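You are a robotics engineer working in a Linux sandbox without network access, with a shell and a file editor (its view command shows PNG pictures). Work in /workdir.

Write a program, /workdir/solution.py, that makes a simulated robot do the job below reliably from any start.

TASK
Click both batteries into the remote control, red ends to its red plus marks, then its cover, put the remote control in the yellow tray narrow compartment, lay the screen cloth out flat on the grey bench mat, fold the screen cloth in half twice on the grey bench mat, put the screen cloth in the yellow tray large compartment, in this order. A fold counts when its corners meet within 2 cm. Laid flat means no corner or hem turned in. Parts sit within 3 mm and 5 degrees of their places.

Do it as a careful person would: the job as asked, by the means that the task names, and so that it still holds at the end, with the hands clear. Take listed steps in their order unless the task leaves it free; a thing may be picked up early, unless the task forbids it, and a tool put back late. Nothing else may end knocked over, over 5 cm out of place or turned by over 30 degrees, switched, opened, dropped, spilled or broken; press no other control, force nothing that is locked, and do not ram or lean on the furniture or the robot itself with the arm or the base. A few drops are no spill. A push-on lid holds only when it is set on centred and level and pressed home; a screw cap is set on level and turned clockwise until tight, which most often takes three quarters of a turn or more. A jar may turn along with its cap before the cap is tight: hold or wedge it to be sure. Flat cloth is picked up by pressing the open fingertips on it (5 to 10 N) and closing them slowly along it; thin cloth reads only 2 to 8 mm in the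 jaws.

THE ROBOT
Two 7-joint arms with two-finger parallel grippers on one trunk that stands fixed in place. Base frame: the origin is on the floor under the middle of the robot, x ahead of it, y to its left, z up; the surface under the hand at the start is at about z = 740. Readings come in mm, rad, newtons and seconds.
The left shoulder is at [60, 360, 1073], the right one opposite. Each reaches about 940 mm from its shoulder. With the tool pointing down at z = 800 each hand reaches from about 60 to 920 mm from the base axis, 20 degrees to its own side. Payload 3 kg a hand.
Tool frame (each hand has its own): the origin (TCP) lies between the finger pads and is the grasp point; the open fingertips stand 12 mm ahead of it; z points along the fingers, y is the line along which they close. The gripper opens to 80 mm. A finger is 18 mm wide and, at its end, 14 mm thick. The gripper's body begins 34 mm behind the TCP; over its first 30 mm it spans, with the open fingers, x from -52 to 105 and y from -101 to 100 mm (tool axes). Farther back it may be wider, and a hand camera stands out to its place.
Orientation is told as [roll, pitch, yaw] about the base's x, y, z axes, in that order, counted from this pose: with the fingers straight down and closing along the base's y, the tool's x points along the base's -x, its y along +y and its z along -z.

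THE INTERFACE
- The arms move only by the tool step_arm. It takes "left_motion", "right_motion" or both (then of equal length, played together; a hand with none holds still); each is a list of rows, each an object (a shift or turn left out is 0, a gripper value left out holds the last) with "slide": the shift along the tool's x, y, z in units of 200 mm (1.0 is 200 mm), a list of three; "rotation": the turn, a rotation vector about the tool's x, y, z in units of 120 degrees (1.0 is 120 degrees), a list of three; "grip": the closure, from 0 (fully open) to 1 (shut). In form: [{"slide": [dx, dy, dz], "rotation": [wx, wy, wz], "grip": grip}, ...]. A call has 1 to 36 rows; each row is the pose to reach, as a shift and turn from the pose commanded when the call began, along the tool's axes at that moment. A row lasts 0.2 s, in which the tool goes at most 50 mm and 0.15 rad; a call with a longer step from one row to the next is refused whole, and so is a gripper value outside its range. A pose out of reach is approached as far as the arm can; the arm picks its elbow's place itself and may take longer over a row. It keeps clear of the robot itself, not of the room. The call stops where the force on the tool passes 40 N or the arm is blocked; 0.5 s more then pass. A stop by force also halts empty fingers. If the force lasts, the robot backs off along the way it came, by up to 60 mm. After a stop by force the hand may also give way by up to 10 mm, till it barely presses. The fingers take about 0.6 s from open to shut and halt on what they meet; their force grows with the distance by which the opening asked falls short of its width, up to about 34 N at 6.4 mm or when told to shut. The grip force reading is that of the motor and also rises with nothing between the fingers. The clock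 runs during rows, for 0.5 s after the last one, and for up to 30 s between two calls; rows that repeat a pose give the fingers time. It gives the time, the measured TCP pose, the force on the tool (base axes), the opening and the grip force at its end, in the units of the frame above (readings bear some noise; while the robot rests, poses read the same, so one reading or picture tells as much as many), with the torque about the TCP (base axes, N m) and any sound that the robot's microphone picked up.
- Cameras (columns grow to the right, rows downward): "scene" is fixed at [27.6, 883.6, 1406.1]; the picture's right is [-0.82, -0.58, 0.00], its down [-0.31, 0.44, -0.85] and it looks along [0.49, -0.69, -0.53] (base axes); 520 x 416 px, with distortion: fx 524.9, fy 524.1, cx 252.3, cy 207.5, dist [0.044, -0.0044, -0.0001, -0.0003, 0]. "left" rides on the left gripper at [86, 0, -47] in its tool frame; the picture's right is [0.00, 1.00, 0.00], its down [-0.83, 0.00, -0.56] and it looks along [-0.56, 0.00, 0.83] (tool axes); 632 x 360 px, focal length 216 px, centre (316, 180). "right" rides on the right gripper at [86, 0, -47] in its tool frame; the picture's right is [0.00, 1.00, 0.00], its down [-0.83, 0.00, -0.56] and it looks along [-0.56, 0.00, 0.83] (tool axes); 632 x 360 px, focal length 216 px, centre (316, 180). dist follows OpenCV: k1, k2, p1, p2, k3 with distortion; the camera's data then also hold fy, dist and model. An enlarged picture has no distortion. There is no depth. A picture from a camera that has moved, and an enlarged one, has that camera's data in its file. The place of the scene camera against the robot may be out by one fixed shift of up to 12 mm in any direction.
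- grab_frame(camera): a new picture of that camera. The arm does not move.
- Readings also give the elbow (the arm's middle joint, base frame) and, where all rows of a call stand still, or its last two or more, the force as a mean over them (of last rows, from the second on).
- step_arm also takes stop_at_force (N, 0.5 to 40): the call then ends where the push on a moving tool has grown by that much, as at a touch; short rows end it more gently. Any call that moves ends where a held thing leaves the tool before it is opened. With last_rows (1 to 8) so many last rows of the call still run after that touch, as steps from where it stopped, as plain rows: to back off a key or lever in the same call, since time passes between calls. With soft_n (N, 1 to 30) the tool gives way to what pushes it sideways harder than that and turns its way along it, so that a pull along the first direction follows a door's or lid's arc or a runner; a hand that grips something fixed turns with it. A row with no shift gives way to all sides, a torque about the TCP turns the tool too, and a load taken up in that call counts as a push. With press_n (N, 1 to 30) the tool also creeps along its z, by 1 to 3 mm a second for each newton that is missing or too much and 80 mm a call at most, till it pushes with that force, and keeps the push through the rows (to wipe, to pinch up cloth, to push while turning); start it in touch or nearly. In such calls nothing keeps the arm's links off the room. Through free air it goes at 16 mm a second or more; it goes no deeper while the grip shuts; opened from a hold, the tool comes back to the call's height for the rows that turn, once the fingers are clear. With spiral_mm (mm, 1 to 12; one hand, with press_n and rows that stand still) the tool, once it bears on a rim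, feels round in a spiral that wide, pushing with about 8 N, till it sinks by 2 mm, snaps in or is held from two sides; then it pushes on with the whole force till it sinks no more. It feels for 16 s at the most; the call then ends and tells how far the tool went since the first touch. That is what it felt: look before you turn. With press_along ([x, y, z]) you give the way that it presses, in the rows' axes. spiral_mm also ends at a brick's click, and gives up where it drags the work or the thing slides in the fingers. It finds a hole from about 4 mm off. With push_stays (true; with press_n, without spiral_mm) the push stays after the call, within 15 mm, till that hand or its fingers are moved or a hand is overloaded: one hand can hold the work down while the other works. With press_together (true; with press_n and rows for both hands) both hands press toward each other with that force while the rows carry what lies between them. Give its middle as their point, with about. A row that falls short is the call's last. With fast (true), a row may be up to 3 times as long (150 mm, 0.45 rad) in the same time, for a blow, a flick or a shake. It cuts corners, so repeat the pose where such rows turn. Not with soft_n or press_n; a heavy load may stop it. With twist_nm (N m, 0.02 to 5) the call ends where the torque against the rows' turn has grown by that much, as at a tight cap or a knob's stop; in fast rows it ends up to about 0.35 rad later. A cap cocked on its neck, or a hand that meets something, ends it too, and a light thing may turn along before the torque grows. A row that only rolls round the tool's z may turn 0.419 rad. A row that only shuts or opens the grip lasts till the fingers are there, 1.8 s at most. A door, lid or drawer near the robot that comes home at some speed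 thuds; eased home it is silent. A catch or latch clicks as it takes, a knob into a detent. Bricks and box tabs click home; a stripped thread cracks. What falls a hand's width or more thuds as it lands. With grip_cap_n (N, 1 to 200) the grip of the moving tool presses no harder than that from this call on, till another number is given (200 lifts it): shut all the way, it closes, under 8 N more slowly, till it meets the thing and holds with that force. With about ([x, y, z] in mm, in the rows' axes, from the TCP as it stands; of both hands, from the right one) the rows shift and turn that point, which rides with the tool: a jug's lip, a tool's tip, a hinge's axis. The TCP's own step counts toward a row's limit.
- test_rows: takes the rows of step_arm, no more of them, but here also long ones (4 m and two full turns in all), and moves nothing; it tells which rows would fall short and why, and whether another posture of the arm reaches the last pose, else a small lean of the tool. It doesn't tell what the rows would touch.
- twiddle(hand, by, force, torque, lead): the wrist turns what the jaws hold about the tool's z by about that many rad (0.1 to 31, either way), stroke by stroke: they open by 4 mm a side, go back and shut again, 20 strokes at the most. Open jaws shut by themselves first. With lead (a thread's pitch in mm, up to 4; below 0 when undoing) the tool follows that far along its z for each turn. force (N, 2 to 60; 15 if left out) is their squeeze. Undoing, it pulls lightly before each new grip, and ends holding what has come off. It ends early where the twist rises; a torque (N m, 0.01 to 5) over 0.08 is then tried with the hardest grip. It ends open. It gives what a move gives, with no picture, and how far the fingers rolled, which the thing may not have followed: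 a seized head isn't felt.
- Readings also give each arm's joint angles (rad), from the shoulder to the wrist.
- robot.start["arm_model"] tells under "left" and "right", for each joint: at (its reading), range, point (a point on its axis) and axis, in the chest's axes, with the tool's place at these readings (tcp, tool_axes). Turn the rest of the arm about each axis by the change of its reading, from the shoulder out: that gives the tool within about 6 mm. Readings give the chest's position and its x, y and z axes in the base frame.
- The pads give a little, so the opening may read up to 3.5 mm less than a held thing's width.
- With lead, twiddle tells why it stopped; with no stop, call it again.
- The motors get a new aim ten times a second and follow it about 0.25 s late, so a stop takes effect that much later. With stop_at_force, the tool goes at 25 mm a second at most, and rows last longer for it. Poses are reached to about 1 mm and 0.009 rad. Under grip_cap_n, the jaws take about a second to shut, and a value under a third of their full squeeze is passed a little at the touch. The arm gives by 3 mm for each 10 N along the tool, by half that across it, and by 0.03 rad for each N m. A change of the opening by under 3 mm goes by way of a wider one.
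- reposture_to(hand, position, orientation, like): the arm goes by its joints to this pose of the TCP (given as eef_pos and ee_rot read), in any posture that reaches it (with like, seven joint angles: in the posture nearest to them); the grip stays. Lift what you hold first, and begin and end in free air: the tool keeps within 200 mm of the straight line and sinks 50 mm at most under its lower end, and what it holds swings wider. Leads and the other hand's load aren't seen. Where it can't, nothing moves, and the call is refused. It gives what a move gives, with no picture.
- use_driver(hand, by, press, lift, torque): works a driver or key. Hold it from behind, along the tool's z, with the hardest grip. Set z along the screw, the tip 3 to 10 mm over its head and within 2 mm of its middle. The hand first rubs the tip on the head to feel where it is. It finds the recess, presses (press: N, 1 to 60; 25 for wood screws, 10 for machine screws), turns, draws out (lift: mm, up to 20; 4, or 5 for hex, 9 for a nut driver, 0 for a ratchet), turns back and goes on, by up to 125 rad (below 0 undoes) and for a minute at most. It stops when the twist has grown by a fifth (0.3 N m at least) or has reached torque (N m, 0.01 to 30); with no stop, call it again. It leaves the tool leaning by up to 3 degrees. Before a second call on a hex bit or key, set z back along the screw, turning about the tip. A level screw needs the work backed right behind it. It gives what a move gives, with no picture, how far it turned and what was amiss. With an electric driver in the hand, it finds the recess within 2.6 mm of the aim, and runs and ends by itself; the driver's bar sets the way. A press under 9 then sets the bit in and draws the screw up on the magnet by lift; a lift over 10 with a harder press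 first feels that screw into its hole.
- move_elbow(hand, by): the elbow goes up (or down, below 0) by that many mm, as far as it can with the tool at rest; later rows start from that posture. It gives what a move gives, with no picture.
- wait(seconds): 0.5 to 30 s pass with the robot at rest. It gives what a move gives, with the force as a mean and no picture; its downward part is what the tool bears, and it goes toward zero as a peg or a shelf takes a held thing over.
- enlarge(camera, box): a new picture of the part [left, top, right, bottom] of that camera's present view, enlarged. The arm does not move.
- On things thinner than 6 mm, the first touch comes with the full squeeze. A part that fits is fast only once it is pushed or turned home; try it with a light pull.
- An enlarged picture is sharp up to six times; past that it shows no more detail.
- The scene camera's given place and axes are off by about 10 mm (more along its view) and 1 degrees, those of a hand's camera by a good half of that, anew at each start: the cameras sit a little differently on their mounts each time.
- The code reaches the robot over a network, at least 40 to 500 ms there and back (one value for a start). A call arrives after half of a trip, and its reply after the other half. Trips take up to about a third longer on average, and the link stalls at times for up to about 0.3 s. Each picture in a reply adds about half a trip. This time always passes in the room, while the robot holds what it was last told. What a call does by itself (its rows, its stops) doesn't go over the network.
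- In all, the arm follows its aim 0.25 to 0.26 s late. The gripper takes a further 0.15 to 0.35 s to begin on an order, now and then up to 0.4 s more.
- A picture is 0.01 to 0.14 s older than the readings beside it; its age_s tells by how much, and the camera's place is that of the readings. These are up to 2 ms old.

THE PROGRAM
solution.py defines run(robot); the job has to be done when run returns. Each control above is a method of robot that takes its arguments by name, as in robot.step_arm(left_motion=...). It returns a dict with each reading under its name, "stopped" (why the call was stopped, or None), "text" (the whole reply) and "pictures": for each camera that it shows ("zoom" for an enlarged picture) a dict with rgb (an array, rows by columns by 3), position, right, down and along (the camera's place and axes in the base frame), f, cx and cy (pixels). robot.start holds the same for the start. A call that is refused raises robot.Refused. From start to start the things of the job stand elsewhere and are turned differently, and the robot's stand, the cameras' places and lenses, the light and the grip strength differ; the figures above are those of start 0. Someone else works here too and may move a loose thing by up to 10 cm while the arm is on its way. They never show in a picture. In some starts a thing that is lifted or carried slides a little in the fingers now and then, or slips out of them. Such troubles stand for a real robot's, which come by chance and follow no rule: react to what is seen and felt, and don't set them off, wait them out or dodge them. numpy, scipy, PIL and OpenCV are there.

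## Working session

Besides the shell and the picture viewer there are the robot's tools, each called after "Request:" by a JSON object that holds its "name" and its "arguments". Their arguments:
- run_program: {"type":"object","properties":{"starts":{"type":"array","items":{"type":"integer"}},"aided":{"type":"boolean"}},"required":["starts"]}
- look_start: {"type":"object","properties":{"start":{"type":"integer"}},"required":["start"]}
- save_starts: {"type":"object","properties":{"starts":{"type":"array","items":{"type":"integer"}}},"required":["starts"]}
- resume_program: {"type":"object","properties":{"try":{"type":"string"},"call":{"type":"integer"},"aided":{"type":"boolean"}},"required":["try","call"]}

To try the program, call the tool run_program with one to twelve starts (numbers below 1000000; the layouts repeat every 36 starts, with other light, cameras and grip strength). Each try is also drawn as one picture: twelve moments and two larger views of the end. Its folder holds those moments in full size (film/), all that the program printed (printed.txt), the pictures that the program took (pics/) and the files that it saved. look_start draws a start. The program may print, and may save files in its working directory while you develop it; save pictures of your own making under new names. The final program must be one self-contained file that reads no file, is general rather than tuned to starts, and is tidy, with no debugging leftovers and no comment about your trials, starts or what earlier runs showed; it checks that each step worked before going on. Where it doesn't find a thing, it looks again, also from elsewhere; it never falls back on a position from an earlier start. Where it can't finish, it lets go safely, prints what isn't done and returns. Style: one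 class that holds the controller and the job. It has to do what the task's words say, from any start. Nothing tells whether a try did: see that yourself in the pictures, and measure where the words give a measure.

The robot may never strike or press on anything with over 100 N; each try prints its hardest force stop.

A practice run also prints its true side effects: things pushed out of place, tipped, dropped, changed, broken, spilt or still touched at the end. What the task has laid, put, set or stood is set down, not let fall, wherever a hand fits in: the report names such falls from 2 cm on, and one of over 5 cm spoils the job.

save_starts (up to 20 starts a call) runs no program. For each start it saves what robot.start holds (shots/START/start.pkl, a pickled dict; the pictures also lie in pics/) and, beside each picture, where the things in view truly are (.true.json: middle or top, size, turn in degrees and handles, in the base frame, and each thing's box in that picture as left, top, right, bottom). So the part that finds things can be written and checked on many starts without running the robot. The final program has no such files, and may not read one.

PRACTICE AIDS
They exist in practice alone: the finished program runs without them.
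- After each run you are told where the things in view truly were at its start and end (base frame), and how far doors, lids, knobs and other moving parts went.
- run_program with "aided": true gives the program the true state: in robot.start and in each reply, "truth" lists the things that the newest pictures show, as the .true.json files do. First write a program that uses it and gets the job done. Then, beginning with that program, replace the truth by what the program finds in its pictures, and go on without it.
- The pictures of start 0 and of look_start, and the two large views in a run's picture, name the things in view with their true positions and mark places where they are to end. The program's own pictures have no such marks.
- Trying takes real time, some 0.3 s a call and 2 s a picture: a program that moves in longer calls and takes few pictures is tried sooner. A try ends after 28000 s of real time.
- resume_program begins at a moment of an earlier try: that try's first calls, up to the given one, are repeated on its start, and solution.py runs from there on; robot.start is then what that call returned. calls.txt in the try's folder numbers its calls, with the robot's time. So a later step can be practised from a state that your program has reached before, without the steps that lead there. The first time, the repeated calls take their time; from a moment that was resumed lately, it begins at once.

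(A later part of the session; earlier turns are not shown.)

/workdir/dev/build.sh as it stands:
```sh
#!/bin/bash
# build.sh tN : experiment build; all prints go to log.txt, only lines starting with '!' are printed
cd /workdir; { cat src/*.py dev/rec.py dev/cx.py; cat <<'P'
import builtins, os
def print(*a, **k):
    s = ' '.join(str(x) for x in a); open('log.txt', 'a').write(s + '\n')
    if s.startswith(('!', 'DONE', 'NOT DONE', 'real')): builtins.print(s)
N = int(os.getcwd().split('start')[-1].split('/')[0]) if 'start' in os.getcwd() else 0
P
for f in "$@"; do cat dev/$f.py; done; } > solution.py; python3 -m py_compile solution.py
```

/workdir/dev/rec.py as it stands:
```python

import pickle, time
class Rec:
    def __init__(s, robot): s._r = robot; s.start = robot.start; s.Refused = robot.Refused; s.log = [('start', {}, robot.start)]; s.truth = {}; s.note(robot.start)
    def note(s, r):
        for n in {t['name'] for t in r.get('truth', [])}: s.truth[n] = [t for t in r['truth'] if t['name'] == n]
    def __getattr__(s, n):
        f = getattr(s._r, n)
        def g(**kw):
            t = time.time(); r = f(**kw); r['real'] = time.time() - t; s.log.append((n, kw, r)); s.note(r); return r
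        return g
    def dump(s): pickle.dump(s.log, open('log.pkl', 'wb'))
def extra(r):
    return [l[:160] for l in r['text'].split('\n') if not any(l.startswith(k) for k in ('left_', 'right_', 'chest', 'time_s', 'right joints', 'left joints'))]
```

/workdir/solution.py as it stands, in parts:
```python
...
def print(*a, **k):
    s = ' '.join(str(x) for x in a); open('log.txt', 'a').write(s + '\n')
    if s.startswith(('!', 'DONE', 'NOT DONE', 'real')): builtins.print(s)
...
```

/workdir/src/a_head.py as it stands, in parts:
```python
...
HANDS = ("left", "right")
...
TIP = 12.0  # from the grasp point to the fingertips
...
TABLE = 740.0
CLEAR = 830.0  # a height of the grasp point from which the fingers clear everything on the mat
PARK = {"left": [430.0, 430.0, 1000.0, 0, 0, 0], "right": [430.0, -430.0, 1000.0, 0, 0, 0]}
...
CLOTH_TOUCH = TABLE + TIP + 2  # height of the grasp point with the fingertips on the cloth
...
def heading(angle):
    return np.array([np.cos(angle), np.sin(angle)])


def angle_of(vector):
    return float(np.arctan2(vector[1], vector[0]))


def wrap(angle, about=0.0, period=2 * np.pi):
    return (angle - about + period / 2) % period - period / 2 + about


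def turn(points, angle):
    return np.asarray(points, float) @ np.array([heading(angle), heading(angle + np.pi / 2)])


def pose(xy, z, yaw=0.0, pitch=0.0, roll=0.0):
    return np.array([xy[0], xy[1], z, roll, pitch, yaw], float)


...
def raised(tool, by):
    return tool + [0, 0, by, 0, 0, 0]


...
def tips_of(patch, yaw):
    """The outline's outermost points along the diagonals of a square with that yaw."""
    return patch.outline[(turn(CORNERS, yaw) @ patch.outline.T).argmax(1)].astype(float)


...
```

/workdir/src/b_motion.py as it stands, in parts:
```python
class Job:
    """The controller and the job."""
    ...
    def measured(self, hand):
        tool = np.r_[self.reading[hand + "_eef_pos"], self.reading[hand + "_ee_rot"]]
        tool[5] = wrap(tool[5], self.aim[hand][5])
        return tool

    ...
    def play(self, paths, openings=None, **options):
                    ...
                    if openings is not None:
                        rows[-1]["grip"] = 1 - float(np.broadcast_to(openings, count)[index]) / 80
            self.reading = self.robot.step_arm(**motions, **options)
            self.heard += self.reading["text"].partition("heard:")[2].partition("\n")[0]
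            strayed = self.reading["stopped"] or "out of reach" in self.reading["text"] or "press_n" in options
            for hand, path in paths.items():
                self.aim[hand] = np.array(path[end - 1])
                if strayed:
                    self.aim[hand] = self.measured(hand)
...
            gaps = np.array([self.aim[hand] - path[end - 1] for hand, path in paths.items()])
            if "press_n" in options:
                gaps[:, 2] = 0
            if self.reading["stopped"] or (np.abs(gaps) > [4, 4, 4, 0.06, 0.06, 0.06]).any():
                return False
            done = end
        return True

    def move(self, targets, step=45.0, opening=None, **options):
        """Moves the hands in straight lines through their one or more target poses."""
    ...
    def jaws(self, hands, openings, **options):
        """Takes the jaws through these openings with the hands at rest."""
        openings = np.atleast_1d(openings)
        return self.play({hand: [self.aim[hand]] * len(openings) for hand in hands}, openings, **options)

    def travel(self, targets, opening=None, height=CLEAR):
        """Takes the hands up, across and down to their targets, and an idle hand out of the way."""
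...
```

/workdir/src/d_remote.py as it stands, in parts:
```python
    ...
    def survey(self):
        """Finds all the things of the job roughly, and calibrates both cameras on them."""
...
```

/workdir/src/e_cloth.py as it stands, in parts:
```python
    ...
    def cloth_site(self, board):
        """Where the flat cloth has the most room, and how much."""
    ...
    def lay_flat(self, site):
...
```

Request:
{"name": "run_program", "arguments": {"starts": [35,71,107,143,179,215,16,52,88,124,160,196], "aided": true}}

```text
start 35: the program ran to its end; ended at 148 s after 87 calls; force stops 0; side effects: none; picture: runs/040_start35/film.png
truly, at the start (base frame, mm): remote control middle [456.0, -308.0, 761.0], turned -165.0 degrees; battery middle [381.0, -260.0, 755.0], turned -165.0 degrees; battery middle [372.0, -225.0, 755.0], turned 15.0 degrees; battery cover middle [483.0, -216.0, 757.0], turned -171.0 degrees; yellow tray narrow compartment top [591.0, 453.0, 744.0], turned -87.0 degrees; screen cloth middle [539.0, 72.0, 753.0], its own corners [[446.0, -55.0, 741.0], [652.0, -11.0, 741.0], [627.0, 186.0, 744.0], [413.0, 145.0, 742.0]], 43% lying open; grey bench mat top [480.0, 111.0, 740.0], turned 0.0 degrees; yellow tray large compartment top [438.0, 446.0, 744.0], turned -87.0 degrees; remote board middle [445.0, -267.0, 745.0], turned 105.0 degrees; red loom middle [570.0, -436.0, 743.0]; red plug middle [547.0, -518.0, 745.0], turned -85.0 degrees; yellow loom middle [670.0, -436.0, 743.0]; red plug middle [593.0, -518.0, 745.0], turned -95.0 degrees; yellow plug middle [647.0, -518.0, 745.0], turned -76.0 degrees; yellow plug middle [693.0, -518.0, 745.0], turned -109.0 degrees
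truly, at the end (base frame, mm): remote control middle [456.0, -308.0, 761.0], turned -165.0 degrees; battery middle [381.0, -260.0, 755.0], turned -165.0 degrees; battery middle [372.0, -225.0, 755.0], turned 15.0 degrees; battery cover middle [483.0, -216.0, 757.0], turned -171.0 degrees; yellow tray narrow compartment top [591.0, 453.0, 744.0], turned -87.0 degrees; screen cloth middle [536.0, 63.0, 743.0], its own corners [[369.0, -80.0, 741.0], [689.0, -75.0, 741.0], [702.0, 185.0, 743.0], [382.0, 211.0, 742.0]], 89% lying open; grey bench mat top [480.0, 111.0, 740.0], turned 0.0 degrees; yellow tray large compartment top [438.0, 446.0, 744.0], turned -87.0 degrees; screening can middle [700.0, 607.0, 778.0], turned -90.0 degrees; screening can middle [700.0, 655.0, 778.0], turned -90.0 degrees; fuse cap middle [647.0, 620.0, 761.0], turned -90.0 degrees; control knob middle [595.0, 610.0, 756.0], turned -40.0 degrees; smoothing capacitor middle [647.0, 685.0, 778.0], turned -90.0 degrees; red loom middle [570.0, -436.0, 743.0]; red plug middle [547.0, -518.0, 745.0], turned -85.0 degrees; screening can middle [700.0, 703.0, 778.0], turned -90.0 degrees
!  pinch 2.4/40 0.0/31
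NOT DONE the cloth is not to be found

start 71: the program ran to its end; ended at 228 s after 116 calls; force stops 0; side effects: none; picture: runs/040_start71/film.png
truly, at the start (base frame, mm): remote control middle [456.0, -308.0, 761.0], turned -165.0 degrees; battery middle [381.0, -260.0, 755.0], turned -165.0 degrees; battery middle [372.0, -225.0, 755.0], turned 15.0 degrees; battery cover middle [483.0, -216.0, 757.0], turned -171.0 degrees; yellow tray narrow compartment top [591.0, 453.0, 744.0], turned -87.0 degrees; screen cloth middle [539.0, 72.0, 753.0], its own corners [[446.0, -55.0, 741.0], [652.0, -11.0, 741.0], [627.0, 186.0, 744.0], [413.0, 145.0, 742.0]], 43% lying open; grey bench mat top [480.0, 111.0, 740.0], turned 0.0 degrees; yellow tray large compartment top [438.0, 446.0, 744.0], turned -87.0 degrees; remote board middle [445.0, -267.0, 745.0], turned 105.0 degrees; red loom middle [570.0, -436.0, 743.0]; yellow loom middle [670.0, -436.0, 743.0]; red plug middle [547.0, -518.0, 745.0], turned -85.0 degrees; red plug middle [593.0, -518.0, 745.0], turned -95.0 degrees; yellow tray middle [482.0, 448.0, 752.0], turned -87.0 degrees; yellow plug middle [647.0, -518.0, 745.0], turned -76.0 degrees; yellow plug middle [693.0, -518.0, 745.0], turned -109.0 degrees
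truly, at the end (base frame, mm): remote control middle [456.0, -308.0, 761.0], turned -165.0 degrees; battery middle [381.0, -260.0, 755.0], turned -165.0 degrees; battery middle [372.0, -225.0, 755.0], turned 15.0 degrees; battery cover middle [483.0, -216.0, 757.0], turned -171.0 degrees; yellow tray narrow compartment top [591.0, 453.0, 744.0], turned -87.0 degrees; screen cloth middle [443.0, 434.0, 752.0], its own corners [[368.0, 355.0, 747.0], [406.0, 406.0, 745.0], [364.0, 354.0, 745.0], [386.0, 356.0, 754.0]], 25% lying open; grey bench mat top [480.0, 111.0, 740.0], turned 0.0 degrees; yellow tray large compartment top [437.0, 446.0, 744.0], turned -87.0 degrees; yellow tray middle [482.0, 448.0, 752.0], turned -87.0 degrees; pilot bulb middle [550.0, 610.0, 765.0], turned -90.0 degrees; control knob middle [595.0, 610.0, 756.0], turned -40.0 degrees; fuse cap middle [647.0, 620.0, 761.0], turned -90.0 degrees; screening can middle [700.0, 607.0, 778.0], turned -90.0 degrees; control knob middle [597.0, 655.0, 756.0], turned -125.0 degrees; fittings board middle [625.0, 655.0, 750.0], turned -90.0 degrees; cartridge fuse middle [550.0, 700.0, 764.0], turned -90.0 degrees
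!  pinch 2.7/19 2.6/15
! strip bottom-top near (7 12) far (3 -1) size [318. 158.]
!  pinch 8.4/9 6.8/4
!  again 7.6/8 3.9/6
! quarter (5 12) (1 2) (20 3) max 20 size [162. 161.]
!  pinch 4.5/22
! tray (41 48) (-4 -1) (18 0) max 67 size [167. 153.]
DONE [ -1. -16.] 432

start 107: the program ran to its end; ended at 192 s after 112 calls; force stops 0; side effects: none; picture: runs/040_start107/film.png
truly, at the start (base frame, mm): remote control middle [456.0, -308.0, 761.0], turned -165.0 degrees; battery middle [381.0, -260.0, 755.0], turned -165.0 degrees; battery middle [372.0, -225.0, 755.0], turned 15.0 degrees; battery cover middle [483.0, -216.0, 757.0], turned -171.0 degrees; yellow tray narrow compartment top [591.0, 453.0, 744.0], turned -87.0 degrees; screen cloth middle [539.0, 72.0, 753.0], its own corners [[446.0, -55.0, 741.0], [652.0, -11.0, 741.0], [627.0, 186.0, 744.0], [413.0, 145.0, 742.0]], 43% lying open; grey bench mat top [480.0, 111.0, 740.0], turned 0.0 degrees; yellow tray large compartment top [438.0, 446.0, 744.0], turned -87.0 degrees; remote board middle [445.0, -267.0, 745.0], turned 105.0 degrees; red loom middle [570.0, -436.0, 743.0]; yellow tray middle [482.0, 448.0, 752.0], turned -87.0 degrees; red plug middle [547.0, -518.0, 745.0], turned -85.0 degrees; yellow loom middle [670.0, -436.0, 743.0]; red plug middle [593.0, -518.0, 745.0], turned -95.0 degrees; yellow plug middle [647.0, -518.0, 745.0], turned -76.0 degrees; yellow plug middle [693.0, -518.0, 745.0], turned -109.0 degrees
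truly, at the end (base frame, mm): remote control middle [456.0, -308.0, 761.0], turned -165.0 degrees; battery middle [381.0, -260.0, 755.0], turned -165.0 degrees; battery middle [372.0, -225.0, 755.0], turned 15.0 degrees; battery cover middle [483.0, -216.0, 757.0], turned -171.0 degrees; yellow tray narrow compartment top [591.0, 453.0, 744.0], turned -87.0 degrees; screen cloth middle [439.0, 433.0, 750.0], its own corners [[355.0, 362.0, 747.0], [384.0, 344.0, 745.0], [363.0, 357.0, 745.0], [363.0, 363.0, 747.0]], 27% lying open; grey bench mat top [480.0, 111.0, 740.0], turned 0.0 degrees; yellow tray large compartment top [437.0, 446.0, 744.0], turned -87.0 degrees; yellow tray middle [482.0, 448.0, 752.0], turned -87.0 degrees; pilot bulb middle [550.0, 610.0, 765.0], turned -90.0 degrees; control knob middle [595.0, 610.0, 756.0], turned -40.0 degrees; fuse cap middle [647.0, 620.0, 761.0], turned -90.0 degrees; screening can middle [700.0, 607.0, 778.0], turned -90.0 degrees; control knob middle [597.0, 655.0, 756.0], turned -125.0 degrees; fittings board middle [625.0, 655.0, 750.0], turned -90.0 degrees; cartridge fuse middle [550.0, 700.0, 764.0], turned -90.0 degrees
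!  pinch 2.1/41 2.6/40
! strip bottom-top near (6 10) far (5 3) size [320. 158.]
!  pinch 3.5/42 2.1/41
! quarter (16 0) (5 4) (4 10) max 16 size [161. 165.]
!  pinch 7.9/35
! tray (28 -20) (8 -5) (8 0) max 34 size [167. 162.]
DONE [ -1. -17.] 356

start 143: the program ran to its end; ended at 175 s after 89 calls; force stops 0; side effects: none; picture: runs/040_start143/film.png
truly, at the start (base frame, mm): remote control middle [456.0, -308.0, 761.0], turned -165.0 degrees; battery middle [381.0, -260.0, 755.0], turned -165.0 degrees; battery middle [372.0, -225.0, 755.0], turned 15.0 degrees; battery cover middle [483.0, -216.0, 757.0], turned -171.0 degrees; yellow tray narrow compartment top [591.0, 453.0, 744.0], turned -87.0 degrees; screen cloth middle [539.0, 72.0, 753.0], its own corners [[446.0, -55.0, 741.0], [652.0, -11.0, 741.0], [627.0, 186.0, 744.0], [413.0, 145.0, 742.0]], 43% lying open; yellow tray large compartment top [438.0, 446.0, 744.0], turned -87.0 degrees; remote board middle [445.0, -267.0, 745.0], turned 105.0 degrees; red loom middle [570.0, -436.0, 743.0]; yellow loom middle [670.0, -436.0, 743.0]; red plug middle [547.0, -518.0, 745.0], turned -85.0 degrees; red plug middle [593.0, -518.0, 745.0], turned -95.0 degrees; yellow plug middle [647.0, -518.0, 745.0], turned -76.0 degrees; yellow plug middle [693.0, -518.0, 745.0], turned -109.0 degrees; yellow tray middle [482.0, 448.0, 752.0], turned -87.0 degrees
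truly, at the end (base frame, mm): remote control middle [456.0, -308.0, 761.0], turned -165.0 degrees; battery middle [381.0, -260.0, 755.0], turned -165.0 degrees; battery middle [372.0, -225.0, 755.0], turned 15.0 degrees; battery cover middle [483.0, -216.0, 757.0], turned -171.0 degrees; yellow tray narrow compartment top [591.0, 453.0, 744.0], turned -87.0 degrees; screen cloth middle [526.0, 75.0, 743.0], its own corners [[362.0, -69.0, 741.0], [678.0, -76.0, 741.0], [680.0, 220.0, 744.0], [361.0, 208.0, 742.0]], 91% lying open; grey bench mat top [480.0, 111.0, 740.0], turned 0.0 degrees; yellow tray large compartment top [438.0, 446.0, 744.0], turned -87.0 degrees; screening can middle [700.0, 607.0, 778.0], turned -90.0 degrees; screening can middle [700.0, 655.0, 778.0], turned -90.0 degrees; fuse cap middle [647.0, 620.0, 761.0], turned -90.0 degrees; control knob middle [595.0, 610.0, 756.0], turned -40.0 degrees; smoothing capacitor middle [647.0, 685.0, 778.0], turned -90.0 degrees; screening can middle [700.0, 703.0, 778.0], turned -90.0 degrees; pilot bulb middle [550.0, 610.0, 765.0], turned -90.0 degrees; red plug middle [547.0, -518.0, 745.0], turned -85.0 degrees
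!  pinch 2.2/14 8.4/25
!  again 2.3/33 0.1/26
NOT DONE the cloth is not to be found

start 179: the program ran to its end; ended at 182 s after 110 calls; force stops 0; side effects: none; picture: runs/040_start179/film.png
truly, at the start (base frame, mm): remote control middle [456.0, -308.0, 761.0], turned -165.0 degrees; battery middle [381.0, -260.0, 755.0], turned -165.0 degrees; battery middle [372.0, -225.0, 755.0], turned 15.0 degrees; battery cover middle [483.0, -216.0, 757.0], turned -171.0 degrees; yellow tray narrow compartment top [591.0, 453.0, 744.0], turned -87.0 degrees; screen cloth middle [539.0, 72.0, 753.0], its own corners [[446.0, -55.0, 741.0], [652.0, -11.0, 741.0], [627.0, 186.0, 744.0], [413.0, 145.0, 742.0]], 43% lying open; grey bench mat top [480.0, 111.0, 740.0], turned 0.0 degrees; yellow tray large compartment top [438.0, 446.0, 744.0], turned -87.0 degrees; red loom middle [570.0, -436.0, 743.0]; yellow loom middle [670.0, -436.0, 743.0]; red plug middle [547.0, -518.0, 745.0], turned -85.0 degrees; remote board middle [445.0, -267.0, 745.0], turned 105.0 degrees; red plug middle [593.0, -518.0, 745.0], turned -95.0 degrees; yellow plug middle [647.0, -518.0, 745.0], turned -76.0 degrees; yellow plug middle [693.0, -518.0, 745.0], turned -109.0 degrees; yellow tray middle [482.0, 448.0, 752.0], turned -87.0 degrees
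truly, at the end (base frame, mm): remote control middle [456.0, -308.0, 761.0], turned -165.0 degrees; battery middle [381.0, -260.0, 755.0], turned -165.0 degrees; battery middle [372.0, -225.0, 755.0], turned 15.0 degrees; battery cover middle [483.0, -216.0, 757.0], turned -171.0 degrees; yellow tray narrow compartment top [591.0, 453.0, 744.0], turned -87.0 degrees; screen cloth middle [437.0, 434.0, 749.0], its own corners [[357.0, 352.0, 746.0], [377.0, 346.0, 745.0], [368.0, 354.0, 746.0], [362.0, 365.0, 746.0]], 27% lying open; grey bench mat top [480.0, 111.0, 740.0], turned 0.0 degrees; yellow tray large compartment top [437.0, 446.0, 744.0], turned -87.0 degrees; yellow tray middle [482.0, 448.0, 752.0], turned -87.0 degrees; pilot bulb middle [550.0, 610.0, 765.0], turned -90.0 degrees; control knob middle [595.0, 610.0, 756.0], turned -40.0 degrees; fuse cap middle [647.0, 620.0, 761.0], turned -90.0 degrees; screening can middle [700.0, 607.0, 778.0], turned -90.0 degrees; control knob middle [597.0, 655.0, 756.0], turned -125.0 degrees; fittings board middle [625.0, 655.0, 750.0], turned -90.0 degrees; cartridge fuse middle [550.0, 700.0, 764.0], turned -90.0 degrees
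!  pinch 2.6/24 2.6/23
! strip bottom-top near (8 9) far (8 1) size [321. 157.]
!  pinch 7.9/24 2.3/22
! quarter (21 -2) (12 -1) (8 8) max 21 size [164. 161.]
!  pinch 8.1/15
! tray (20 -7) (11 2) (6 13) max 24 size [168. 164.]
DONE [ -5. -11.] 346

start 215: the program ran to its end; ended at 275 s after 149 calls; force stops 0; side effects: none; picture: runs/040_start215/film.png
truly, at the start (base frame, mm): remote control middle [456.0, -308.0, 761.0], turned -165.0 degrees; battery middle [381.0, -260.0, 755.0], turned -165.0 degrees; battery middle [372.0, -225.0, 755.0], turned 15.0 degrees; battery cover middle [483.0, -216.0, 757.0], turned -171.0 degrees; yellow tray narrow compartment top [591.0, 453.0, 744.0], turned -87.0 degrees; screen cloth middle [539.0, 72.0, 753.0], its own corners [[446.0, -55.0, 741.0], [652.0, -11.0, 741.0], [627.0, 186.0, 744.0], [413.0, 145.0, 742.0]], 43% lying open; grey bench mat top [480.0, 111.0, 740.0], turned 0.0 degrees; yellow tray large compartment top [438.0, 446.0, 744.0], turned -87.0 degrees; remote board middle [445.0, -267.0, 745.0], turned 105.0 degrees; red loom middle [570.0, -436.0, 743.0]; red plug middle [547.0, -518.0, 745.0], turned -85.0 degrees; red plug middle [593.0, -518.0, 745.0], turned -95.0 degrees; yellow loom middle [670.0, -436.0, 743.0]; yellow plug middle [647.0, -518.0, 745.0], turned -76.0 degrees; yellow plug middle [693.0, -518.0, 745.0], turned -109.0 degrees
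truly, at the end (base frame, mm): remote control middle [456.0, -308.0, 761.0], turned -165.0 degrees; battery middle [381.0, -260.0, 755.0], turned -165.0 degrees; battery middle [372.0, -225.0, 755.0], turned 15.0 degrees; battery cover middle [483.0, -216.0, 757.0], turned -171.0 degrees; yellow tray narrow compartment top [591.0, 453.0, 744.0], turned -87.0 degrees; screen cloth middle [443.0, 441.0, 751.0], its own corners [[371.0, 348.0, 747.0], [393.0, 358.0, 745.0], [372.0, 357.0, 745.0], [391.0, 355.0, 747.0]], 26% lying open; grey bench mat top [480.0, 111.0, 740.0], turned 0.0 degrees; yellow tray large compartment top [438.0, 446.0, 744.0], turned -87.0 degrees; yellow tray middle [482.0, 448.0, 752.0], turned -87.0 degrees; pilot bulb middle [550.0, 610.0, 765.0], turned -90.0 degrees; control knob middle [595.0, 610.0, 756.0], turned -40.0 degrees; fuse cap middle [647.0, 620.0, 761.0], turned -90.0 degrees; screening can middle [700.0, 607.0, 778.0], turned -90.0 degrees; control knob middle [597.0, 655.0, 756.0], turned -125.0 degrees; fittings board middle [625.0, 655.0, 750.0], turned -90.0 degrees; cartridge fuse middle [550.0, 700.0, 764.0], turned -90.0 degrees
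!  pinch 2.3/22 2.6/36
! strip bottom-top near (5 9) far (5 -1) size [321. 159.]
!  pinch 8.7/28 1.7/36
! quarter (19 21) (2 13) (20 3) max 28 size [163. 161.]
!  pinch 8.0/10
!  again 6.4/21
! tray (24 5) (3 9) (21 3) max 24 size [166. 161.]
DONE [-0. -4.] 466

start 16: the program ran to its end; ended at 221 s after 129 calls; force stops 0; side effects: none; picture: runs/040_start16/film.png
truly, at the start (base frame, mm): remote control middle [453.0, -298.0, 761.0], turned -89.0 degrees; battery middle [389.0, -359.0, 755.0], turned -89.0 degrees; battery middle [353.0, -360.0, 755.0], turned 91.0 degrees; battery cover middle [370.0, -249.0, 757.0], turned -95.0 degrees; yellow tray narrow compartment top [642.0, 380.0, 744.0], turned -102.0 degrees; screen cloth middle [537.0, 122.0, 753.0], its own corners [[411.0, 29.0, 741.0], [620.0, 9.0, 741.0], [655.0, 204.0, 743.0], [439.0, 229.0, 742.0]], 43% lying open; grey bench mat top [480.0, 111.0, 740.0], turned 0.0 degrees; yellow tray large compartment top [492.0, 413.0, 744.0], turned -102.0 degrees; remote board middle [411.0, -299.0, 745.0], turned -179.0 degrees; red loom middle [570.0, -436.0, 743.0]; red plug middle [547.0, -518.0, 745.0], turned -85.0 degrees; red plug middle [593.0, -518.0, 745.0], turned -95.0 degrees; yellow loom middle [670.0, -436.0, 743.0]; yellow plug middle [647.0, -518.0, 745.0], turned -76.0 degrees; yellow plug middle [693.0, -518.0, 745.0], turned -109.0 degrees
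truly, at the end (base frame, mm): remote control middle [453.0, -298.0, 761.0], turned -89.0 degrees; battery middle [389.0, -359.0, 755.0], turned -89.0 degrees; battery middle [353.0, -360.0, 755.0], turned 91.0 degrees; battery cover middle [370.0, -249.0, 757.0], turned -95.0 degrees; yellow tray narrow compartment top [642.0, 380.0, 744.0], turned -102.0 degrees; screen cloth middle [489.0, 403.0, 750.0], its own corners [[379.0, 407.0, 770.0], [446.0, 335.0, 745.0], [389.0, 351.0, 745.0], [384.0, 336.0, 745.0]], 31% lying open; grey bench mat top [480.0, 111.0, 740.0], turned 0.0 degrees; yellow tray large compartment top [492.0, 413.0, 744.0], turned -102.0 degrees; pilot bulb middle [550.0, 610.0, 765.0], turned -90.0 degrees; yellow tray middle [536.0, 403.0, 752.0], turned -102.0 degrees; control knob middle [595.0, 610.0, 756.0], turned -40.0 degrees; fuse cap middle [647.0, 620.0, 761.0], turned -90.0 degrees; control knob middle [597.0, 655.0, 756.0], turned -125.0 degrees; cartridge fuse middle [550.0, 700.0, 764.0], turned -90.0 degrees; fittings board middle [625.0, 655.0, 750.0], turned -90.0 degrees; screening can middle [700.0, 607.0, 778.0], turned -90.0 degrees
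!  pinch 2.3/14 1.9/14
!  again 2.6/9 2.1/11
! strip bottom-top near (23 -24) far (22 3) size [327. 166.]
!  pinch 7.5/2 2.5/17
!  again 4.0/20 2.3/20
! quarter (91 -26) (43 -51) (40 -64) max 95 size [191. 184.]
!  pinch 5.8/12
!  again 6.5/7
! tray (88 -43) (29 -49) (30 -65) max 98 size [194. 177.]
DONE [-12. -16.] 434

start 52: the program ran to its end; ended at 148 s after 83 calls; force stops 0; side effects: none; picture: runs/040_start52/film.png
truly, at the start (base frame, mm): remote control middle [453.0, -298.0, 761.0], turned -89.0 degrees; battery middle [389.0, -359.0, 755.0], turned -89.0 degrees; battery middle [353.0, -360.0, 755.0], turned 91.0 degrees; battery cover middle [370.0, -249.0, 757.0], turned -95.0 degrees; yellow tray narrow compartment top [642.0, 380.0, 744.0], turned -102.0 degrees; screen cloth middle [537.0, 122.0, 753.0], its own corners [[411.0, 29.0, 741.0], [620.0, 9.0, 741.0], [655.0, 204.0, 743.0], [439.0, 229.0, 742.0]], 43% lying open; grey bench mat top [480.0, 111.0, 740.0], turned 0.0 degrees; yellow tray large compartment top [492.0, 413.0, 744.0], turned -102.0 degrees; red loom middle [570.0, -436.0, 743.0]; red plug middle [547.0, -518.0, 745.0], turned -85.0 degrees; red plug middle [593.0, -518.0, 745.0], turned -95.0 degrees; yellow loom middle [670.0, -436.0, 743.0]; yellow plug middle [647.0, -518.0, 745.0], turned -76.0 degrees; remote board middle [411.0, -299.0, 745.0], turned -179.0 degrees; yellow plug middle [693.0, -518.0, 745.0], turned -109.0 degrees; yellow tray middle [536.0, 403.0, 752.0], turned -102.0 degrees
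truly, at the end (base frame, mm): remote control middle [453.0, -298.0, 761.0], turned -89.0 degrees; battery middle [389.0, -359.0, 755.0], turned -89.0 degrees; battery middle [353.0, -360.0, 755.0], turned 91.0 degrees; battery cover middle [370.0, -249.0, 757.0], turned -95.0 degrees; yellow tray narrow compartment top [642.0, 380.0, 744.0], turned -102.0 degrees; screen cloth middle [507.0, 110.0, 742.0], its own corners [[313.0, -13.0, 741.0], [625.0, -73.0, 741.0], [693.0, 209.0, 742.0], [383.0, 290.0, 742.0]], 97% lying open; grey bench mat top [480.0, 111.0, 740.0], turned 0.0 degrees; yellow tray large compartment top [492.0, 413.0, 744.0], turned -102.0 degrees; screening can middle [700.0, 607.0, 778.0], turned -90.0 degrees; screening can middle [700.0, 655.0, 778.0], turned -90.0 degrees; fuse cap middle [647.0, 620.0, 761.0], turned -90.0 degrees; smoothing capacitor middle [647.0, 685.0, 778.0], turned -90.0 degrees; screening can middle [700.0, 703.0, 778.0], turned -90.0 degrees; control knob middle [595.0, 610.0, 756.0], turned -40.0 degrees; control knob middle [597.0, 655.0, 756.0], turned -125.0 degrees; pilot bulb middle [550.0, 610.0, 765.0], turned -90.0 degrees
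!  pinch 2.2/20 0.0/11
!  again 2.8/11 0.0/1
NOT DONE the cloth is not to be found

start 88: the program ran to its end; ended at 227 s after 116 calls; force stops 0; side effects: none; picture: runs/040_start88/film.png
truly, at the start (base frame, mm): remote control middle [453.0, -298.0, 761.0], turned -89.0 degrees; battery middle [389.0, -359.0, 755.0], turned -89.0 degrees; battery middle [353.0, -360.0, 755.0], turned 91.0 degrees; battery cover middle [370.0, -249.0, 757.0], turned -95.0 degrees; yellow tray narrow compartment top [642.0, 380.0, 744.0], turned -102.0 degrees; screen cloth middle [537.0, 122.0, 753.0], its own corners [[411.0, 29.0, 741.0], [620.0, 9.0, 741.0], [655.0, 204.0, 743.0], [439.0, 229.0, 742.0]], 43% lying open; grey bench mat top [480.0, 111.0, 740.0], turned 0.0 degrees; yellow tray large compartment top [492.0, 413.0, 744.0], turned -102.0 degrees; red loom middle [570.0, -436.0, 743.0]; red plug middle [547.0, -518.0, 745.0], turned -85.0 degrees; red plug middle [593.0, -518.0, 745.0], turned -95.0 degrees; yellow loom middle [670.0, -436.0, 743.0]; remote board middle [411.0, -299.0, 745.0], turned -179.0 degrees; yellow plug middle [647.0, -518.0, 745.0], turned -76.0 degrees; yellow plug middle [693.0, -518.0, 745.0], turned -109.0 degrees; yellow tray middle [536.0, 403.0, 752.0], turned -102.0 degrees
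truly, at the end (base frame, mm): remote control middle [453.0, -298.0, 761.0], turned -89.0 degrees; battery middle [389.0, -359.0, 755.0], turned -89.0 degrees; battery middle [353.0, -360.0, 755.0], turned 91.0 degrees; battery cover middle [370.0, -249.0, 757.0], turned -95.0 degrees; yellow tray narrow compartment top [642.0, 380.0, 744.0], turned -102.0 degrees; screen cloth middle [495.0, 400.0, 751.0], its own corners [[389.0, 355.0, 746.0], [415.0, 345.0, 745.0], [397.0, 349.0, 745.0], [412.0, 344.0, 748.0]], 26% lying open; grey bench mat top [480.0, 111.0, 740.0], turned 0.0 degrees; yellow tray large compartment top [492.0, 413.0, 744.0], turned -102.0 degrees; yellow tray middle [536.0, 403.0, 752.0], turned -102.0 degrees; pilot bulb middle [550.0, 610.0, 765.0], turned -90.0 degrees; control knob middle [595.0, 610.0, 756.0], turned -40.0 degrees; screening can middle [700.0, 607.0, 778.0], turned -90.0 degrees; fuse cap middle [647.0, 620.0, 761.0], turned -90.0 degrees; remote board middle [411.0, -299.0, 745.0], turned -179.0 degrees; control knob middle [597.0, 655.0, 756.0], turned -125.0 degrees; red loom middle [570.0, -436.0, 743.0]
!  pinch 2.6/20 2.6/16
! strip bottom-top near (4 9) far (5 2) size [317. 158.]
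!  pinch 11.0/19 7.4/4
!  again 11.0/19 2.1/20
! quarter (14 15) (15 -4) (30 -3) max 30 size [161. 157.]
!  pinch 8.0/12
!  again 8.5/6
! tray (28 -3) (9 -4) (25 -4) max 28 size [162. 168.]
DONE [  2. -12.] 440

start 124: the program ran to its end; ended at 220 s after 115 calls; force stops 0; side effects: none; picture: runs/040_start124/film.png
truly, at the start (base frame, mm): remote control middle [453.0, -298.0, 761.0], turned -89.0 degrees; battery middle [389.0, -359.0, 755.0], turned -89.0 degrees; battery middle [353.0, -360.0, 755.0], turned 91.0 degrees; battery cover middle [370.0, -249.0, 757.0], turned -95.0 degrees; yellow tray narrow compartment top [642.0, 380.0, 744.0], turned -102.0 degrees; screen cloth middle [537.0, 122.0, 753.0], its own corners [[411.0, 29.0, 741.0], [620.0, 9.0, 741.0], [655.0, 204.0, 743.0], [439.0, 229.0, 742.0]], 43% lying open; grey bench mat top [480.0, 111.0, 740.0], turned 0.0 degrees; yellow tray large compartment top [492.0, 413.0, 744.0], turned -102.0 degrees; red loom middle [570.0, -436.0, 743.0]; red plug middle [547.0, -518.0, 745.0], turned -85.0 degrees; red plug middle [593.0, -518.0, 745.0], turned -95.0 degrees; yellow plug middle [647.0, -518.0, 745.0], turned -76.0 degrees; yellow loom middle [670.0, -436.0, 743.0]; remote board middle [411.0, -299.0, 745.0], turned -179.0 degrees; yellow plug middle [693.0, -518.0, 745.0], turned -109.0 degrees
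truly, at the end (base frame, mm): remote control middle [453.0, -298.0, 761.0], turned -89.0 degrees; battery middle [389.0, -359.0, 755.0], turned -89.0 degrees; battery middle [353.0, -360.0, 755.0], turned 91.0 degrees; battery cover middle [370.0, -249.0, 757.0], turned -95.0 degrees; yellow tray narrow compartment top [642.0, 380.0, 744.0], turned -102.0 degrees; screen cloth middle [496.0, 406.0, 752.0], its own corners [[398.0, 332.0, 745.0], [444.0, 382.0, 745.0], [407.0, 410.0, 745.0], [398.0, 381.0, 763.0]], 29% lying open; grey bench mat top [480.0, 111.0, 740.0], turned 0.0 degrees; yellow tray large compartment top [492.0, 413.0, 744.0], turned -102.0 degrees; yellow tray middle [536.0, 403.0, 752.0], turned -102.0 degrees; pilot bulb middle [550.0, 610.0, 765.0], turned -90.0 degrees; control knob middle [595.0, 610.0, 756.0], turned -40.0 degrees; screening can middle [700.0, 607.0, 778.0], turned -90.0 degrees; fuse cap middle [647.0, 620.0, 761.0], turned -90.0 degrees; remote board middle [411.0, -299.0, 745.0], turned -179.0 degrees; control knob middle [597.0, 655.0, 756.0], turned -125.0 degrees; red loom middle [570.0, -436.0, 743.0]
!  pinch 2.5/18 8.3/4
!  again 2.0/34 2.9/4
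! strip bottom-top near (7 12) far (2 9) size [319. 159.]
!  pinch 5.0/9 1.8/30
!  again 3.5/34 2.1/34
! quarter (3 8) (15 90) (-24 70) max 91 size [182. 176.]
!  pinch 3.5/34
! tray (34 59) (-8 78) (-10 48) max 79 size [187. 163.]
DONE [ -2. -13.] 438

start 160: the program ran to its end; ended at 240 s after 127 calls; force stops 0; side effects: none; picture: runs/040_start160/film.png
truly, at the start (base frame, mm): remote control middle [453.0, -298.0, 761.0], turned -89.0 degrees; battery middle [389.0, -359.0, 755.0], turned -89.0 degrees; battery middle [353.0, -360.0, 755.0], turned 91.0 degrees; battery cover middle [370.0, -249.0, 757.0], turned -95.0 degrees; yellow tray narrow compartment top [642.0, 380.0, 744.0], turned -102.0 degrees; screen cloth middle [537.0, 122.0, 753.0], its own corners [[411.0, 29.0, 741.0], [620.0, 9.0, 741.0], [655.0, 204.0, 743.0], [439.0, 229.0, 742.0]], 43% lying open; grey bench mat top [480.0, 111.0, 740.0], turned 0.0 degrees; yellow tray large compartment top [492.0, 413.0, 744.0], turned -102.0 degrees; remote board middle [411.0, -299.0, 745.0], turned -179.0 degrees; red loom middle [570.0, -436.0, 743.0]; red plug middle [547.0, -518.0, 745.0], turned -85.0 degrees; red plug middle [593.0, -518.0, 745.0], turned -95.0 degrees; yellow loom middle [670.0, -436.0, 743.0]; yellow plug middle [647.0, -518.0, 745.0], turned -76.0 degrees; yellow tray middle [536.0, 403.0, 752.0], turned -102.0 degrees
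truly, at the end (base frame, mm): remote control middle [453.0, -298.0, 761.0], turned -89.0 degrees; battery middle [389.0, -359.0, 755.0], turned -89.0 degrees; battery middle [353.0, -360.0, 755.0], turned 91.0 degrees; battery cover middle [370.0, -249.0, 757.0], turned -95.0 degrees; yellow tray narrow compartment top [642.0, 380.0, 744.0], turned -102.0 degrees; screen cloth middle [495.0, 345.0, 754.0], its own corners [[441.0, 219.0, 741.0], [511.0, 169.0, 741.0], [377.0, 359.0, 774.0], [412.0, 477.0, 745.0]], 48% lying open; grey bench mat top [480.0, 111.0, 740.0], turned 0.0 degrees; yellow tray large compartment top [492.0, 413.0, 744.0], turned -102.0 degrees; yellow tray middle [536.0, 403.0, 752.0], turned -102.0 degrees; pilot bulb middle [550.0, 610.0, 765.0], turned -90.0 degrees; control knob middle [595.0, 610.0, 756.0], turned -40.0 degrees; fuse cap middle [647.0, 620.0, 761.0], turned -90.0 degrees; screening can middle [700.0, 607.0, 778.0], turned -90.0 degrees; remote board middle [411.0, -299.0, 745.0], turned -179.0 degrees; control knob middle [597.0, 655.0, 756.0], turned -125.0 degrees; red loom middle [570.0, -436.0, 743.0]
!  pinch 2.7/8 2.7/15
!  again 2.1/11 3.0/8
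! strip bottom-top near (13 6) far (10 5) size [319. 157.]
!  pinch 8.5/18 2.5/9
!  again 7.6/21 2.0/22
! quarter (33 -52) (-3 84) (-6 138) max 194 size [239. 180.]
!  pinch 6.2/5
!  again 3.7/22
! tray (35 -79) (16 153) (105 237) max 324 size [315. 188.]
DONE [  4. -75.] 437

start 196: the program ran to its end; ended at 230 s after 122 calls; force stops 0; side effects: none; picture: runs/040_start196/film.png
truly, at the start (base frame, mm): remote control middle [453.0, -298.0, 761.0], turned -89.0 degrees; battery middle [389.0, -359.0, 755.0], turned -89.0 degrees; battery middle [353.0, -360.0, 755.0], turned 91.0 degrees; battery cover middle [370.0, -249.0, 757.0], turned -95.0 degrees; yellow tray narrow compartment top [642.0, 380.0, 744.0], turned -102.0 degrees; screen cloth middle [537.0, 122.0, 753.0], its own corners [[411.0, 29.0, 741.0], [620.0, 9.0, 741.0], [655.0, 204.0, 743.0], [439.0, 229.0, 742.0]], 43% lying open; grey bench mat top [480.0, 111.0, 740.0], turned 0.0 degrees; yellow tray large compartment top [492.0, 413.0, 744.0], turned -102.0 degrees; remote board middle [411.0, -299.0, 745.0], turned -179.0 degrees; red loom middle [570.0, -436.0, 743.0]; red plug middle [547.0, -518.0, 745.0], turned -85.0 degrees; red plug middle [593.0, -518.0, 745.0], turned -95.0 degrees; yellow loom middle [670.0, -436.0, 743.0]; yellow plug middle [647.0, -518.0, 745.0], turned -76.0 degrees; yellow plug middle [693.0, -518.0, 745.0], turned -109.0 degrees; yellow tray middle [536.0, 403.0, 752.0], turned -102.0 degrees
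truly, at the end (base frame, mm): remote control middle [453.0, -298.0, 761.0], turned -89.0 degrees; battery middle [389.0, -359.0, 755.0], turned -89.0 degrees; battery middle [353.0, -360.0, 755.0], turned 91.0 degrees; battery cover middle [370.0, -249.0, 757.0], turned -95.0 degrees; yellow tray narrow compartment top [642.0, 380.0, 744.0], turned -102.0 degrees; screen cloth middle [495.0, 411.0, 750.0], its own corners [[395.0, 364.0, 745.0], [416.0, 340.0, 745.0], [406.0, 350.0, 745.0], [403.0, 361.0, 746.0]], 26% lying open; grey bench mat top [480.0, 111.0, 740.0], turned 0.0 degrees; yellow tray large compartment top [492.0, 413.0, 744.0], turned -102.0 degrees; yellow tray middle [536.0, 403.0, 752.0], turned -102.0 degrees; pilot bulb middle [550.0, 610.0, 765.0], turned -90.0 degrees; control knob middle [595.0, 610.0, 756.0], turned -40.0 degrees; screening can middle [700.0, 607.0, 778.0], turned -90.0 degrees; fuse cap middle [647.0, 620.0, 761.0], turned -90.0 degrees; remote board middle [411.0, -299.0, 745.0], turned -179.0 degrees; red plug middle [547.0, -518.0, 745.0], turned -85.0 degrees; red loom middle [570.0, -436.0, 743.0]
!  pinch 2.4/20 2.3/44
! strip bottom-top near (7 6) far (4 2) size [321. 157.]
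!  pinch 4.5/13 2.1/45
!  again 4.4/14 2.7/8
! quarter (11 -7) (10 -4) (6 5) max 13 size [163. 164.]
!  pinch 7.6/33
! tray (26 -19) (14 -11) (8 -1) max 32 size [162. 167.]
DONE [-1. -4.] 449
```

```bash
cd /workdir
python3 - <<'E'
p='src/b_motion.py'; s=open(p).read()
s=s.replace('''                    self.aim[hand] = self.measured(hand)
''','''                    self.aim[hand] = self.measured(hand)
                if "press_n" in options and not self.reading["stopped"]:
                    self.aim[hand][2] -= GIVE * self.reading[hand + "_wrist_force"][2]
''')
open(p,'w').write(s)
p='src/a_head.py'; s=open(p).read()
s=s.replace("TABLE = 740.0\n","GIVE = 0.3  # mm for each newton along the tool\nTABLE = 740.0\n")
open(p,'w').write(s)
E
cat > dev/p1.py <<'E'
V = dict(flat=0.93, slack=15)
def run(robot):
    robot = Rec(robot); j = Job(robot); rng = np.random.default_rng(N)
    j.survey(); room, site = j.cloth_site(j.board); c = j.lay_flat(site)
    yaw = wrap(c.yaw, 0, np.pi / 2); tips = tips_of(c, yaw); far, near = tips[:2].mean(0), tips[2:].mean(0)
    yaw, middle = angle_of(far - near), (far + near) / 2; H = list(HANDS); W = 48; mode = N // 36 % 4
    def K():
        robot.grab_frame(camera='left'); return turn(np.array(robot.truth['screen cloth'][0]['own_corners'])[:, :2], -yaw)
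    f = lambda key, k=None: ' '.join('%.*f' % (2 if 'mom' in key else 1, j.reading[h + key] if k is None else j.reading[h + key][k]) for h in H)
    for cycle in range(10):
        F = (5, 10)[cycle % 2]
        tools = {h: pose(middle + s * (140 + rng.uniform(-3, 3)) * heading(yaw), CLOTH_TOUCH, yaw + rng.uniform(-.05, .05)) for h, s in zip(H, (1, -1))}
        j.travel({h: raised(t, 35) for h, t in tools.items()}, opening=W, height=790); z0 = j.measured('left')[2] - j.aim['left'][2]; K0 = K()
        j.move({h: raised(t, 2) for h, t in tools.items()}, step=12); j.jaws(H, [W] * 4, press_n=F, grip_cap_n=30 if mode > 1 else 200)
        a = f"F{F} dz {z0:.1f} Fz {f('_wrist_force', 2)} Mx {f('_moment', 0)} roll {f('_ee_rot', 0) and [j.reading[h + '_ee_rot'][0] for h in H]}"; t0 = j.reading['time_s']
        if mode == 0: j.jaws(H, [39, 30, 21, 12, 0, 0, 0, 0], press_n=F)
        if mode == 1: j.jaws(H, [39, 30, 21, 12, 0, 0])
        if mode == 2: j.jaws(H, [0, 0])
        if mode == 3: j.jaws(H, [0] * 8, press_n=F)
        b = f"t {j.reading['time_s'] - t0:.1f} Fz {f('_wrist_force', 2)} open {f('_opening')} grip {f('_grip_force')} {extra(j.reading)}"; D = (K() - K0)[:, 1]
        print(a, '|', b, '| far %d %d near %d %d' % (D[1], D[2], D[0], D[3]))
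        j.jaws(H, [12, 24, 36, W, W + 4, W + 4], press_n=6); j.move({h: raised(j.aim[h], 30) for h in H})
E
dev/build.sh p1
```

```text
(no output)
```

Request:
{"name": "run_program", "arguments": {"starts": [16,52,88,124], "aided": true}}

```text
start 16: the program ran to its end; ended at 256 s after 145 calls; force stops 0; side effects: none; picture: runs/041_start16/film.png
truly, at the start (base frame, mm): remote control middle [453.0, -298.0, 761.0], turned -89.0 degrees; battery middle [389.0, -359.0, 755.0], turned -89.0 degrees; battery middle [353.0, -360.0, 755.0], turned 91.0 degrees; battery cover middle [370.0, -249.0, 757.0], turned -95.0 degrees; yellow tray narrow compartment top [642.0, 380.0, 744.0], turned -102.0 degrees; screen cloth middle [537.0, 122.0, 753.0], its own corners [[411.0, 29.0, 741.0], [620.0, 9.0, 741.0], [655.0, 204.0, 743.0], [439.0, 229.0, 742.0]], 43% lying open; grey bench mat top [480.0, 111.0, 740.0], turned 0.0 degrees; yellow tray large compartment top [492.0, 413.0, 744.0], turned -102.0 degrees; remote board middle [411.0, -299.0, 745.0], turned -179.0 degrees; red loom middle [570.0, -436.0, 743.0]; red plug middle [547.0, -518.0, 745.0], turned -85.0 degrees; red plug middle [593.0, -518.0, 745.0], turned -95.0 degrees; yellow loom middle [670.0, -436.0, 743.0]; yellow plug middle [647.0, -518.0, 745.0], turned -76.0 degrees; yellow plug middle [693.0, -518.0, 745.0], turned -109.0 degrees
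truly, at the end (base frame, mm): remote control middle [453.0, -298.0, 761.0], turned -89.0 degrees; battery cover middle [370.0, -249.0, 757.0], turned -95.0 degrees; yellow tray narrow compartment top [642.0, 380.0, 744.0], turned -102.0 degrees; screen cloth middle [509.0, 113.0, 743.0], its own corners [[317.0, 10.0, 741.0], [623.0, -72.0, 741.0], [694.0, 214.0, 742.0], [378.0, 278.0, 742.0]], 93% lying open; grey bench mat top [480.0, 111.0, 740.0], turned 0.0 degrees; yellow tray large compartment top [492.0, 413.0, 744.0], turned -102.0 degrees; yellow tray middle [536.0, 403.0, 752.0], turned -102.0 degrees; remote board middle [411.0, -299.0, 745.0], turned -179.0 degrees

start 52: the program ran to its end; ended at 257 s after 145 calls; force stops 0; side effects: none; picture: runs/041_start52/film.png
truly, at the start (base frame, mm): remote control middle [453.0, -298.0, 761.0], turned -89.0 degrees; battery middle [389.0, -359.0, 755.0], turned -89.0 degrees; battery middle [353.0, -360.0, 755.0], turned 91.0 degrees; battery cover middle [370.0, -249.0, 757.0], turned -95.0 degrees; yellow tray narrow compartment top [642.0, 380.0, 744.0], turned -102.0 degrees; screen cloth middle [537.0, 122.0, 753.0], its own corners [[411.0, 29.0, 741.0], [620.0, 9.0, 741.0], [655.0, 204.0, 743.0], [439.0, 229.0, 742.0]], 43% lying open; grey bench mat top [480.0, 111.0, 740.0], turned 0.0 degrees; yellow tray large compartment top [492.0, 413.0, 744.0], turned -102.0 degrees; red loom middle [570.0, -436.0, 743.0]; red plug middle [547.0, -518.0, 745.0], turned -85.0 degrees; red plug middle [593.0, -518.0, 745.0], turned -95.0 degrees; yellow loom middle [670.0, -436.0, 743.0]; yellow plug middle [647.0, -518.0, 745.0], turned -76.0 degrees; remote board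 middle [411.0, -299.0, 745.0], turned -179.0 degrees; yellow plug middle [693.0, -518.0, 745.0], turned -109.0 degrees; yellow tray middle [536.0, 403.0, 752.0], turned -102.0 degrees
truly, at the end (base frame, mm): remote control middle [453.0, -298.0, 761.0], turned -89.0 degrees; battery middle [389.0, -359.0, 755.0], turned -89.0 degrees; battery middle [353.0, -360.0, 755.0], turned 91.0 degrees; battery cover middle [370.0, -249.0, 757.0], turned -95.0 degrees; yellow tray narrow compartment top [642.0, 380.0, 744.0], turned -102.0 degrees; screen cloth middle [508.0, 108.0, 743.0], its own corners [[313.0, 5.0, 741.0], [622.0, -79.0, 741.0], [692.0, 208.0, 743.0], [378.0, 273.0, 742.0]], 93% lying open; grey bench mat top [480.0, 111.0, 740.0], turned 0.0 degrees; yellow tray large compartment top [492.0, 413.0, 744.0], turned -102.0 degrees; yellow tray middle [536.0, 403.0, 752.0], turned -102.0 degrees; remote board middle [411.0, -299.0, 745.0], turned -179.0 degrees

start 88: the program ran to its end; ended at 266 s after 147 calls; force stops 0; side effects: none; picture: runs/041_start88/film.png
truly, at the start (base frame, mm): remote control middle [453.0, -298.0, 761.0], turned -89.0 degrees; battery middle [389.0, -359.0, 755.0], turned -89.0 degrees; battery middle [353.0, -360.0, 755.0], turned 91.0 degrees; battery cover middle [370.0, -249.0, 757.0], turned -95.0 degrees; yellow tray narrow compartment top [642.0, 380.0, 744.0], turned -102.0 degrees; screen cloth middle [537.0, 122.0, 753.0], its own corners [[411.0, 29.0, 741.0], [620.0, 9.0, 741.0], [655.0, 204.0, 743.0], [439.0, 229.0, 742.0]], 43% lying open; grey bench mat top [480.0, 111.0, 740.0], turned 0.0 degrees; yellow tray large compartment top [492.0, 413.0, 744.0], turned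 -102.0 degrees; red loom middle [570.0, -436.0, 743.0]; red plug middle [547.0, -518.0, 745.0], turned -85.0 degrees; red plug middle [593.0, -518.0, 745.0], turned -95.0 degrees; yellow loom middle [670.0, -436.0, 743.0]; remote board middle [411.0, -299.0, 745.0], turned -179.0 degrees; yellow plug middle [647.0, -518.0, 745.0], turned -76.0 degrees; yellow plug middle [693.0, -518.0, 745.0], turned -109.0 degrees; yellow tray middle [536.0, 403.0, 752.0], turned -102.0 degrees
truly, at the end (base frame, mm): remote control middle [453.0, -298.0, 761.0], turned -89.0 degrees; yellow tray narrow compartment top [642.0, 380.0, 744.0], turned -102.0 degrees; screen cloth middle [511.0, 104.0, 743.0], its own corners [[314.0, 7.0, 741.0], [629.0, -66.0, 741.0], [700.0, 192.0, 742.0], [388.0, 272.0, 742.0]], 89% lying open; grey bench mat top [480.0, 111.0, 740.0], turned 0.0 degrees; yellow tray large compartment top [492.0, 413.0, 744.0], turned -102.0 degrees; yellow tray middle [536.0, 403.0, 752.0], turned -102.0 degrees; remote board middle [411.0, -299.0, 745.0], turned -179.0 degrees

start 124: the program ran to its end; ended at 257 s after 145 calls; force stops 0; side effects: none; picture: runs/041_start124/film.png
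truly, at the start (base frame, mm): remote control middle [453.0, -298.0, 761.0], turned -89.0 degrees; battery middle [389.0, -359.0, 755.0], turned -89.0 degrees; battery middle [353.0, -360.0, 755.0], turned 91.0 degrees; battery cover middle [370.0, -249.0, 757.0], turned -95.0 degrees; yellow tray narrow compartment top [642.0, 380.0, 744.0], turned -102.0 degrees; screen cloth middle [537.0, 122.0, 753.0], its own corners [[411.0, 29.0, 741.0], [620.0, 9.0, 741.0], [655.0, 204.0, 743.0], [439.0, 229.0, 742.0]], 43% lying open; grey bench mat top [480.0, 111.0, 740.0], turned 0.0 degrees; yellow tray large compartment top [492.0, 413.0, 744.0], turned -102.0 degrees; red loom middle [570.0, -436.0, 743.0]; red plug middle [547.0, -518.0, 745.0], turned -85.0 degrees; red plug middle [593.0, -518.0, 745.0], turned -95.0 degrees; yellow plug middle [647.0, -518.0, 745.0], turned -76.0 degrees; yellow loom middle [670.0, -436.0, 743.0]; remote board middle [411.0, -299.0, 745.0], turned -179.0 degrees; yellow plug middle [693.0, -518.0, 745.0], turned -109.0 degrees
truly, at the end (base frame, mm): remote control middle [453.0, -298.0, 761.0], turned -89.0 degrees; yellow tray narrow compartment top [642.0, 380.0, 744.0], turned -102.0 degrees; screen cloth middle [507.0, 98.0, 744.0], its own corners [[313.0, 4.0, 741.0], [630.0, -55.0, 741.0], [698.0, 176.0, 742.0], [390.0, 271.0, 742.0]], 84% lying open; grey bench mat top [480.0, 111.0, 740.0], turned 0.0 degrees; yellow tray large compartment top [492.0, 413.0, 744.0], turned -102.0 degrees; yellow tray middle [536.0, 403.0, 752.0], turned -102.0 degrees; remote board middle [411.0, -299.0, 745.0], turned -179.0 degrees
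```

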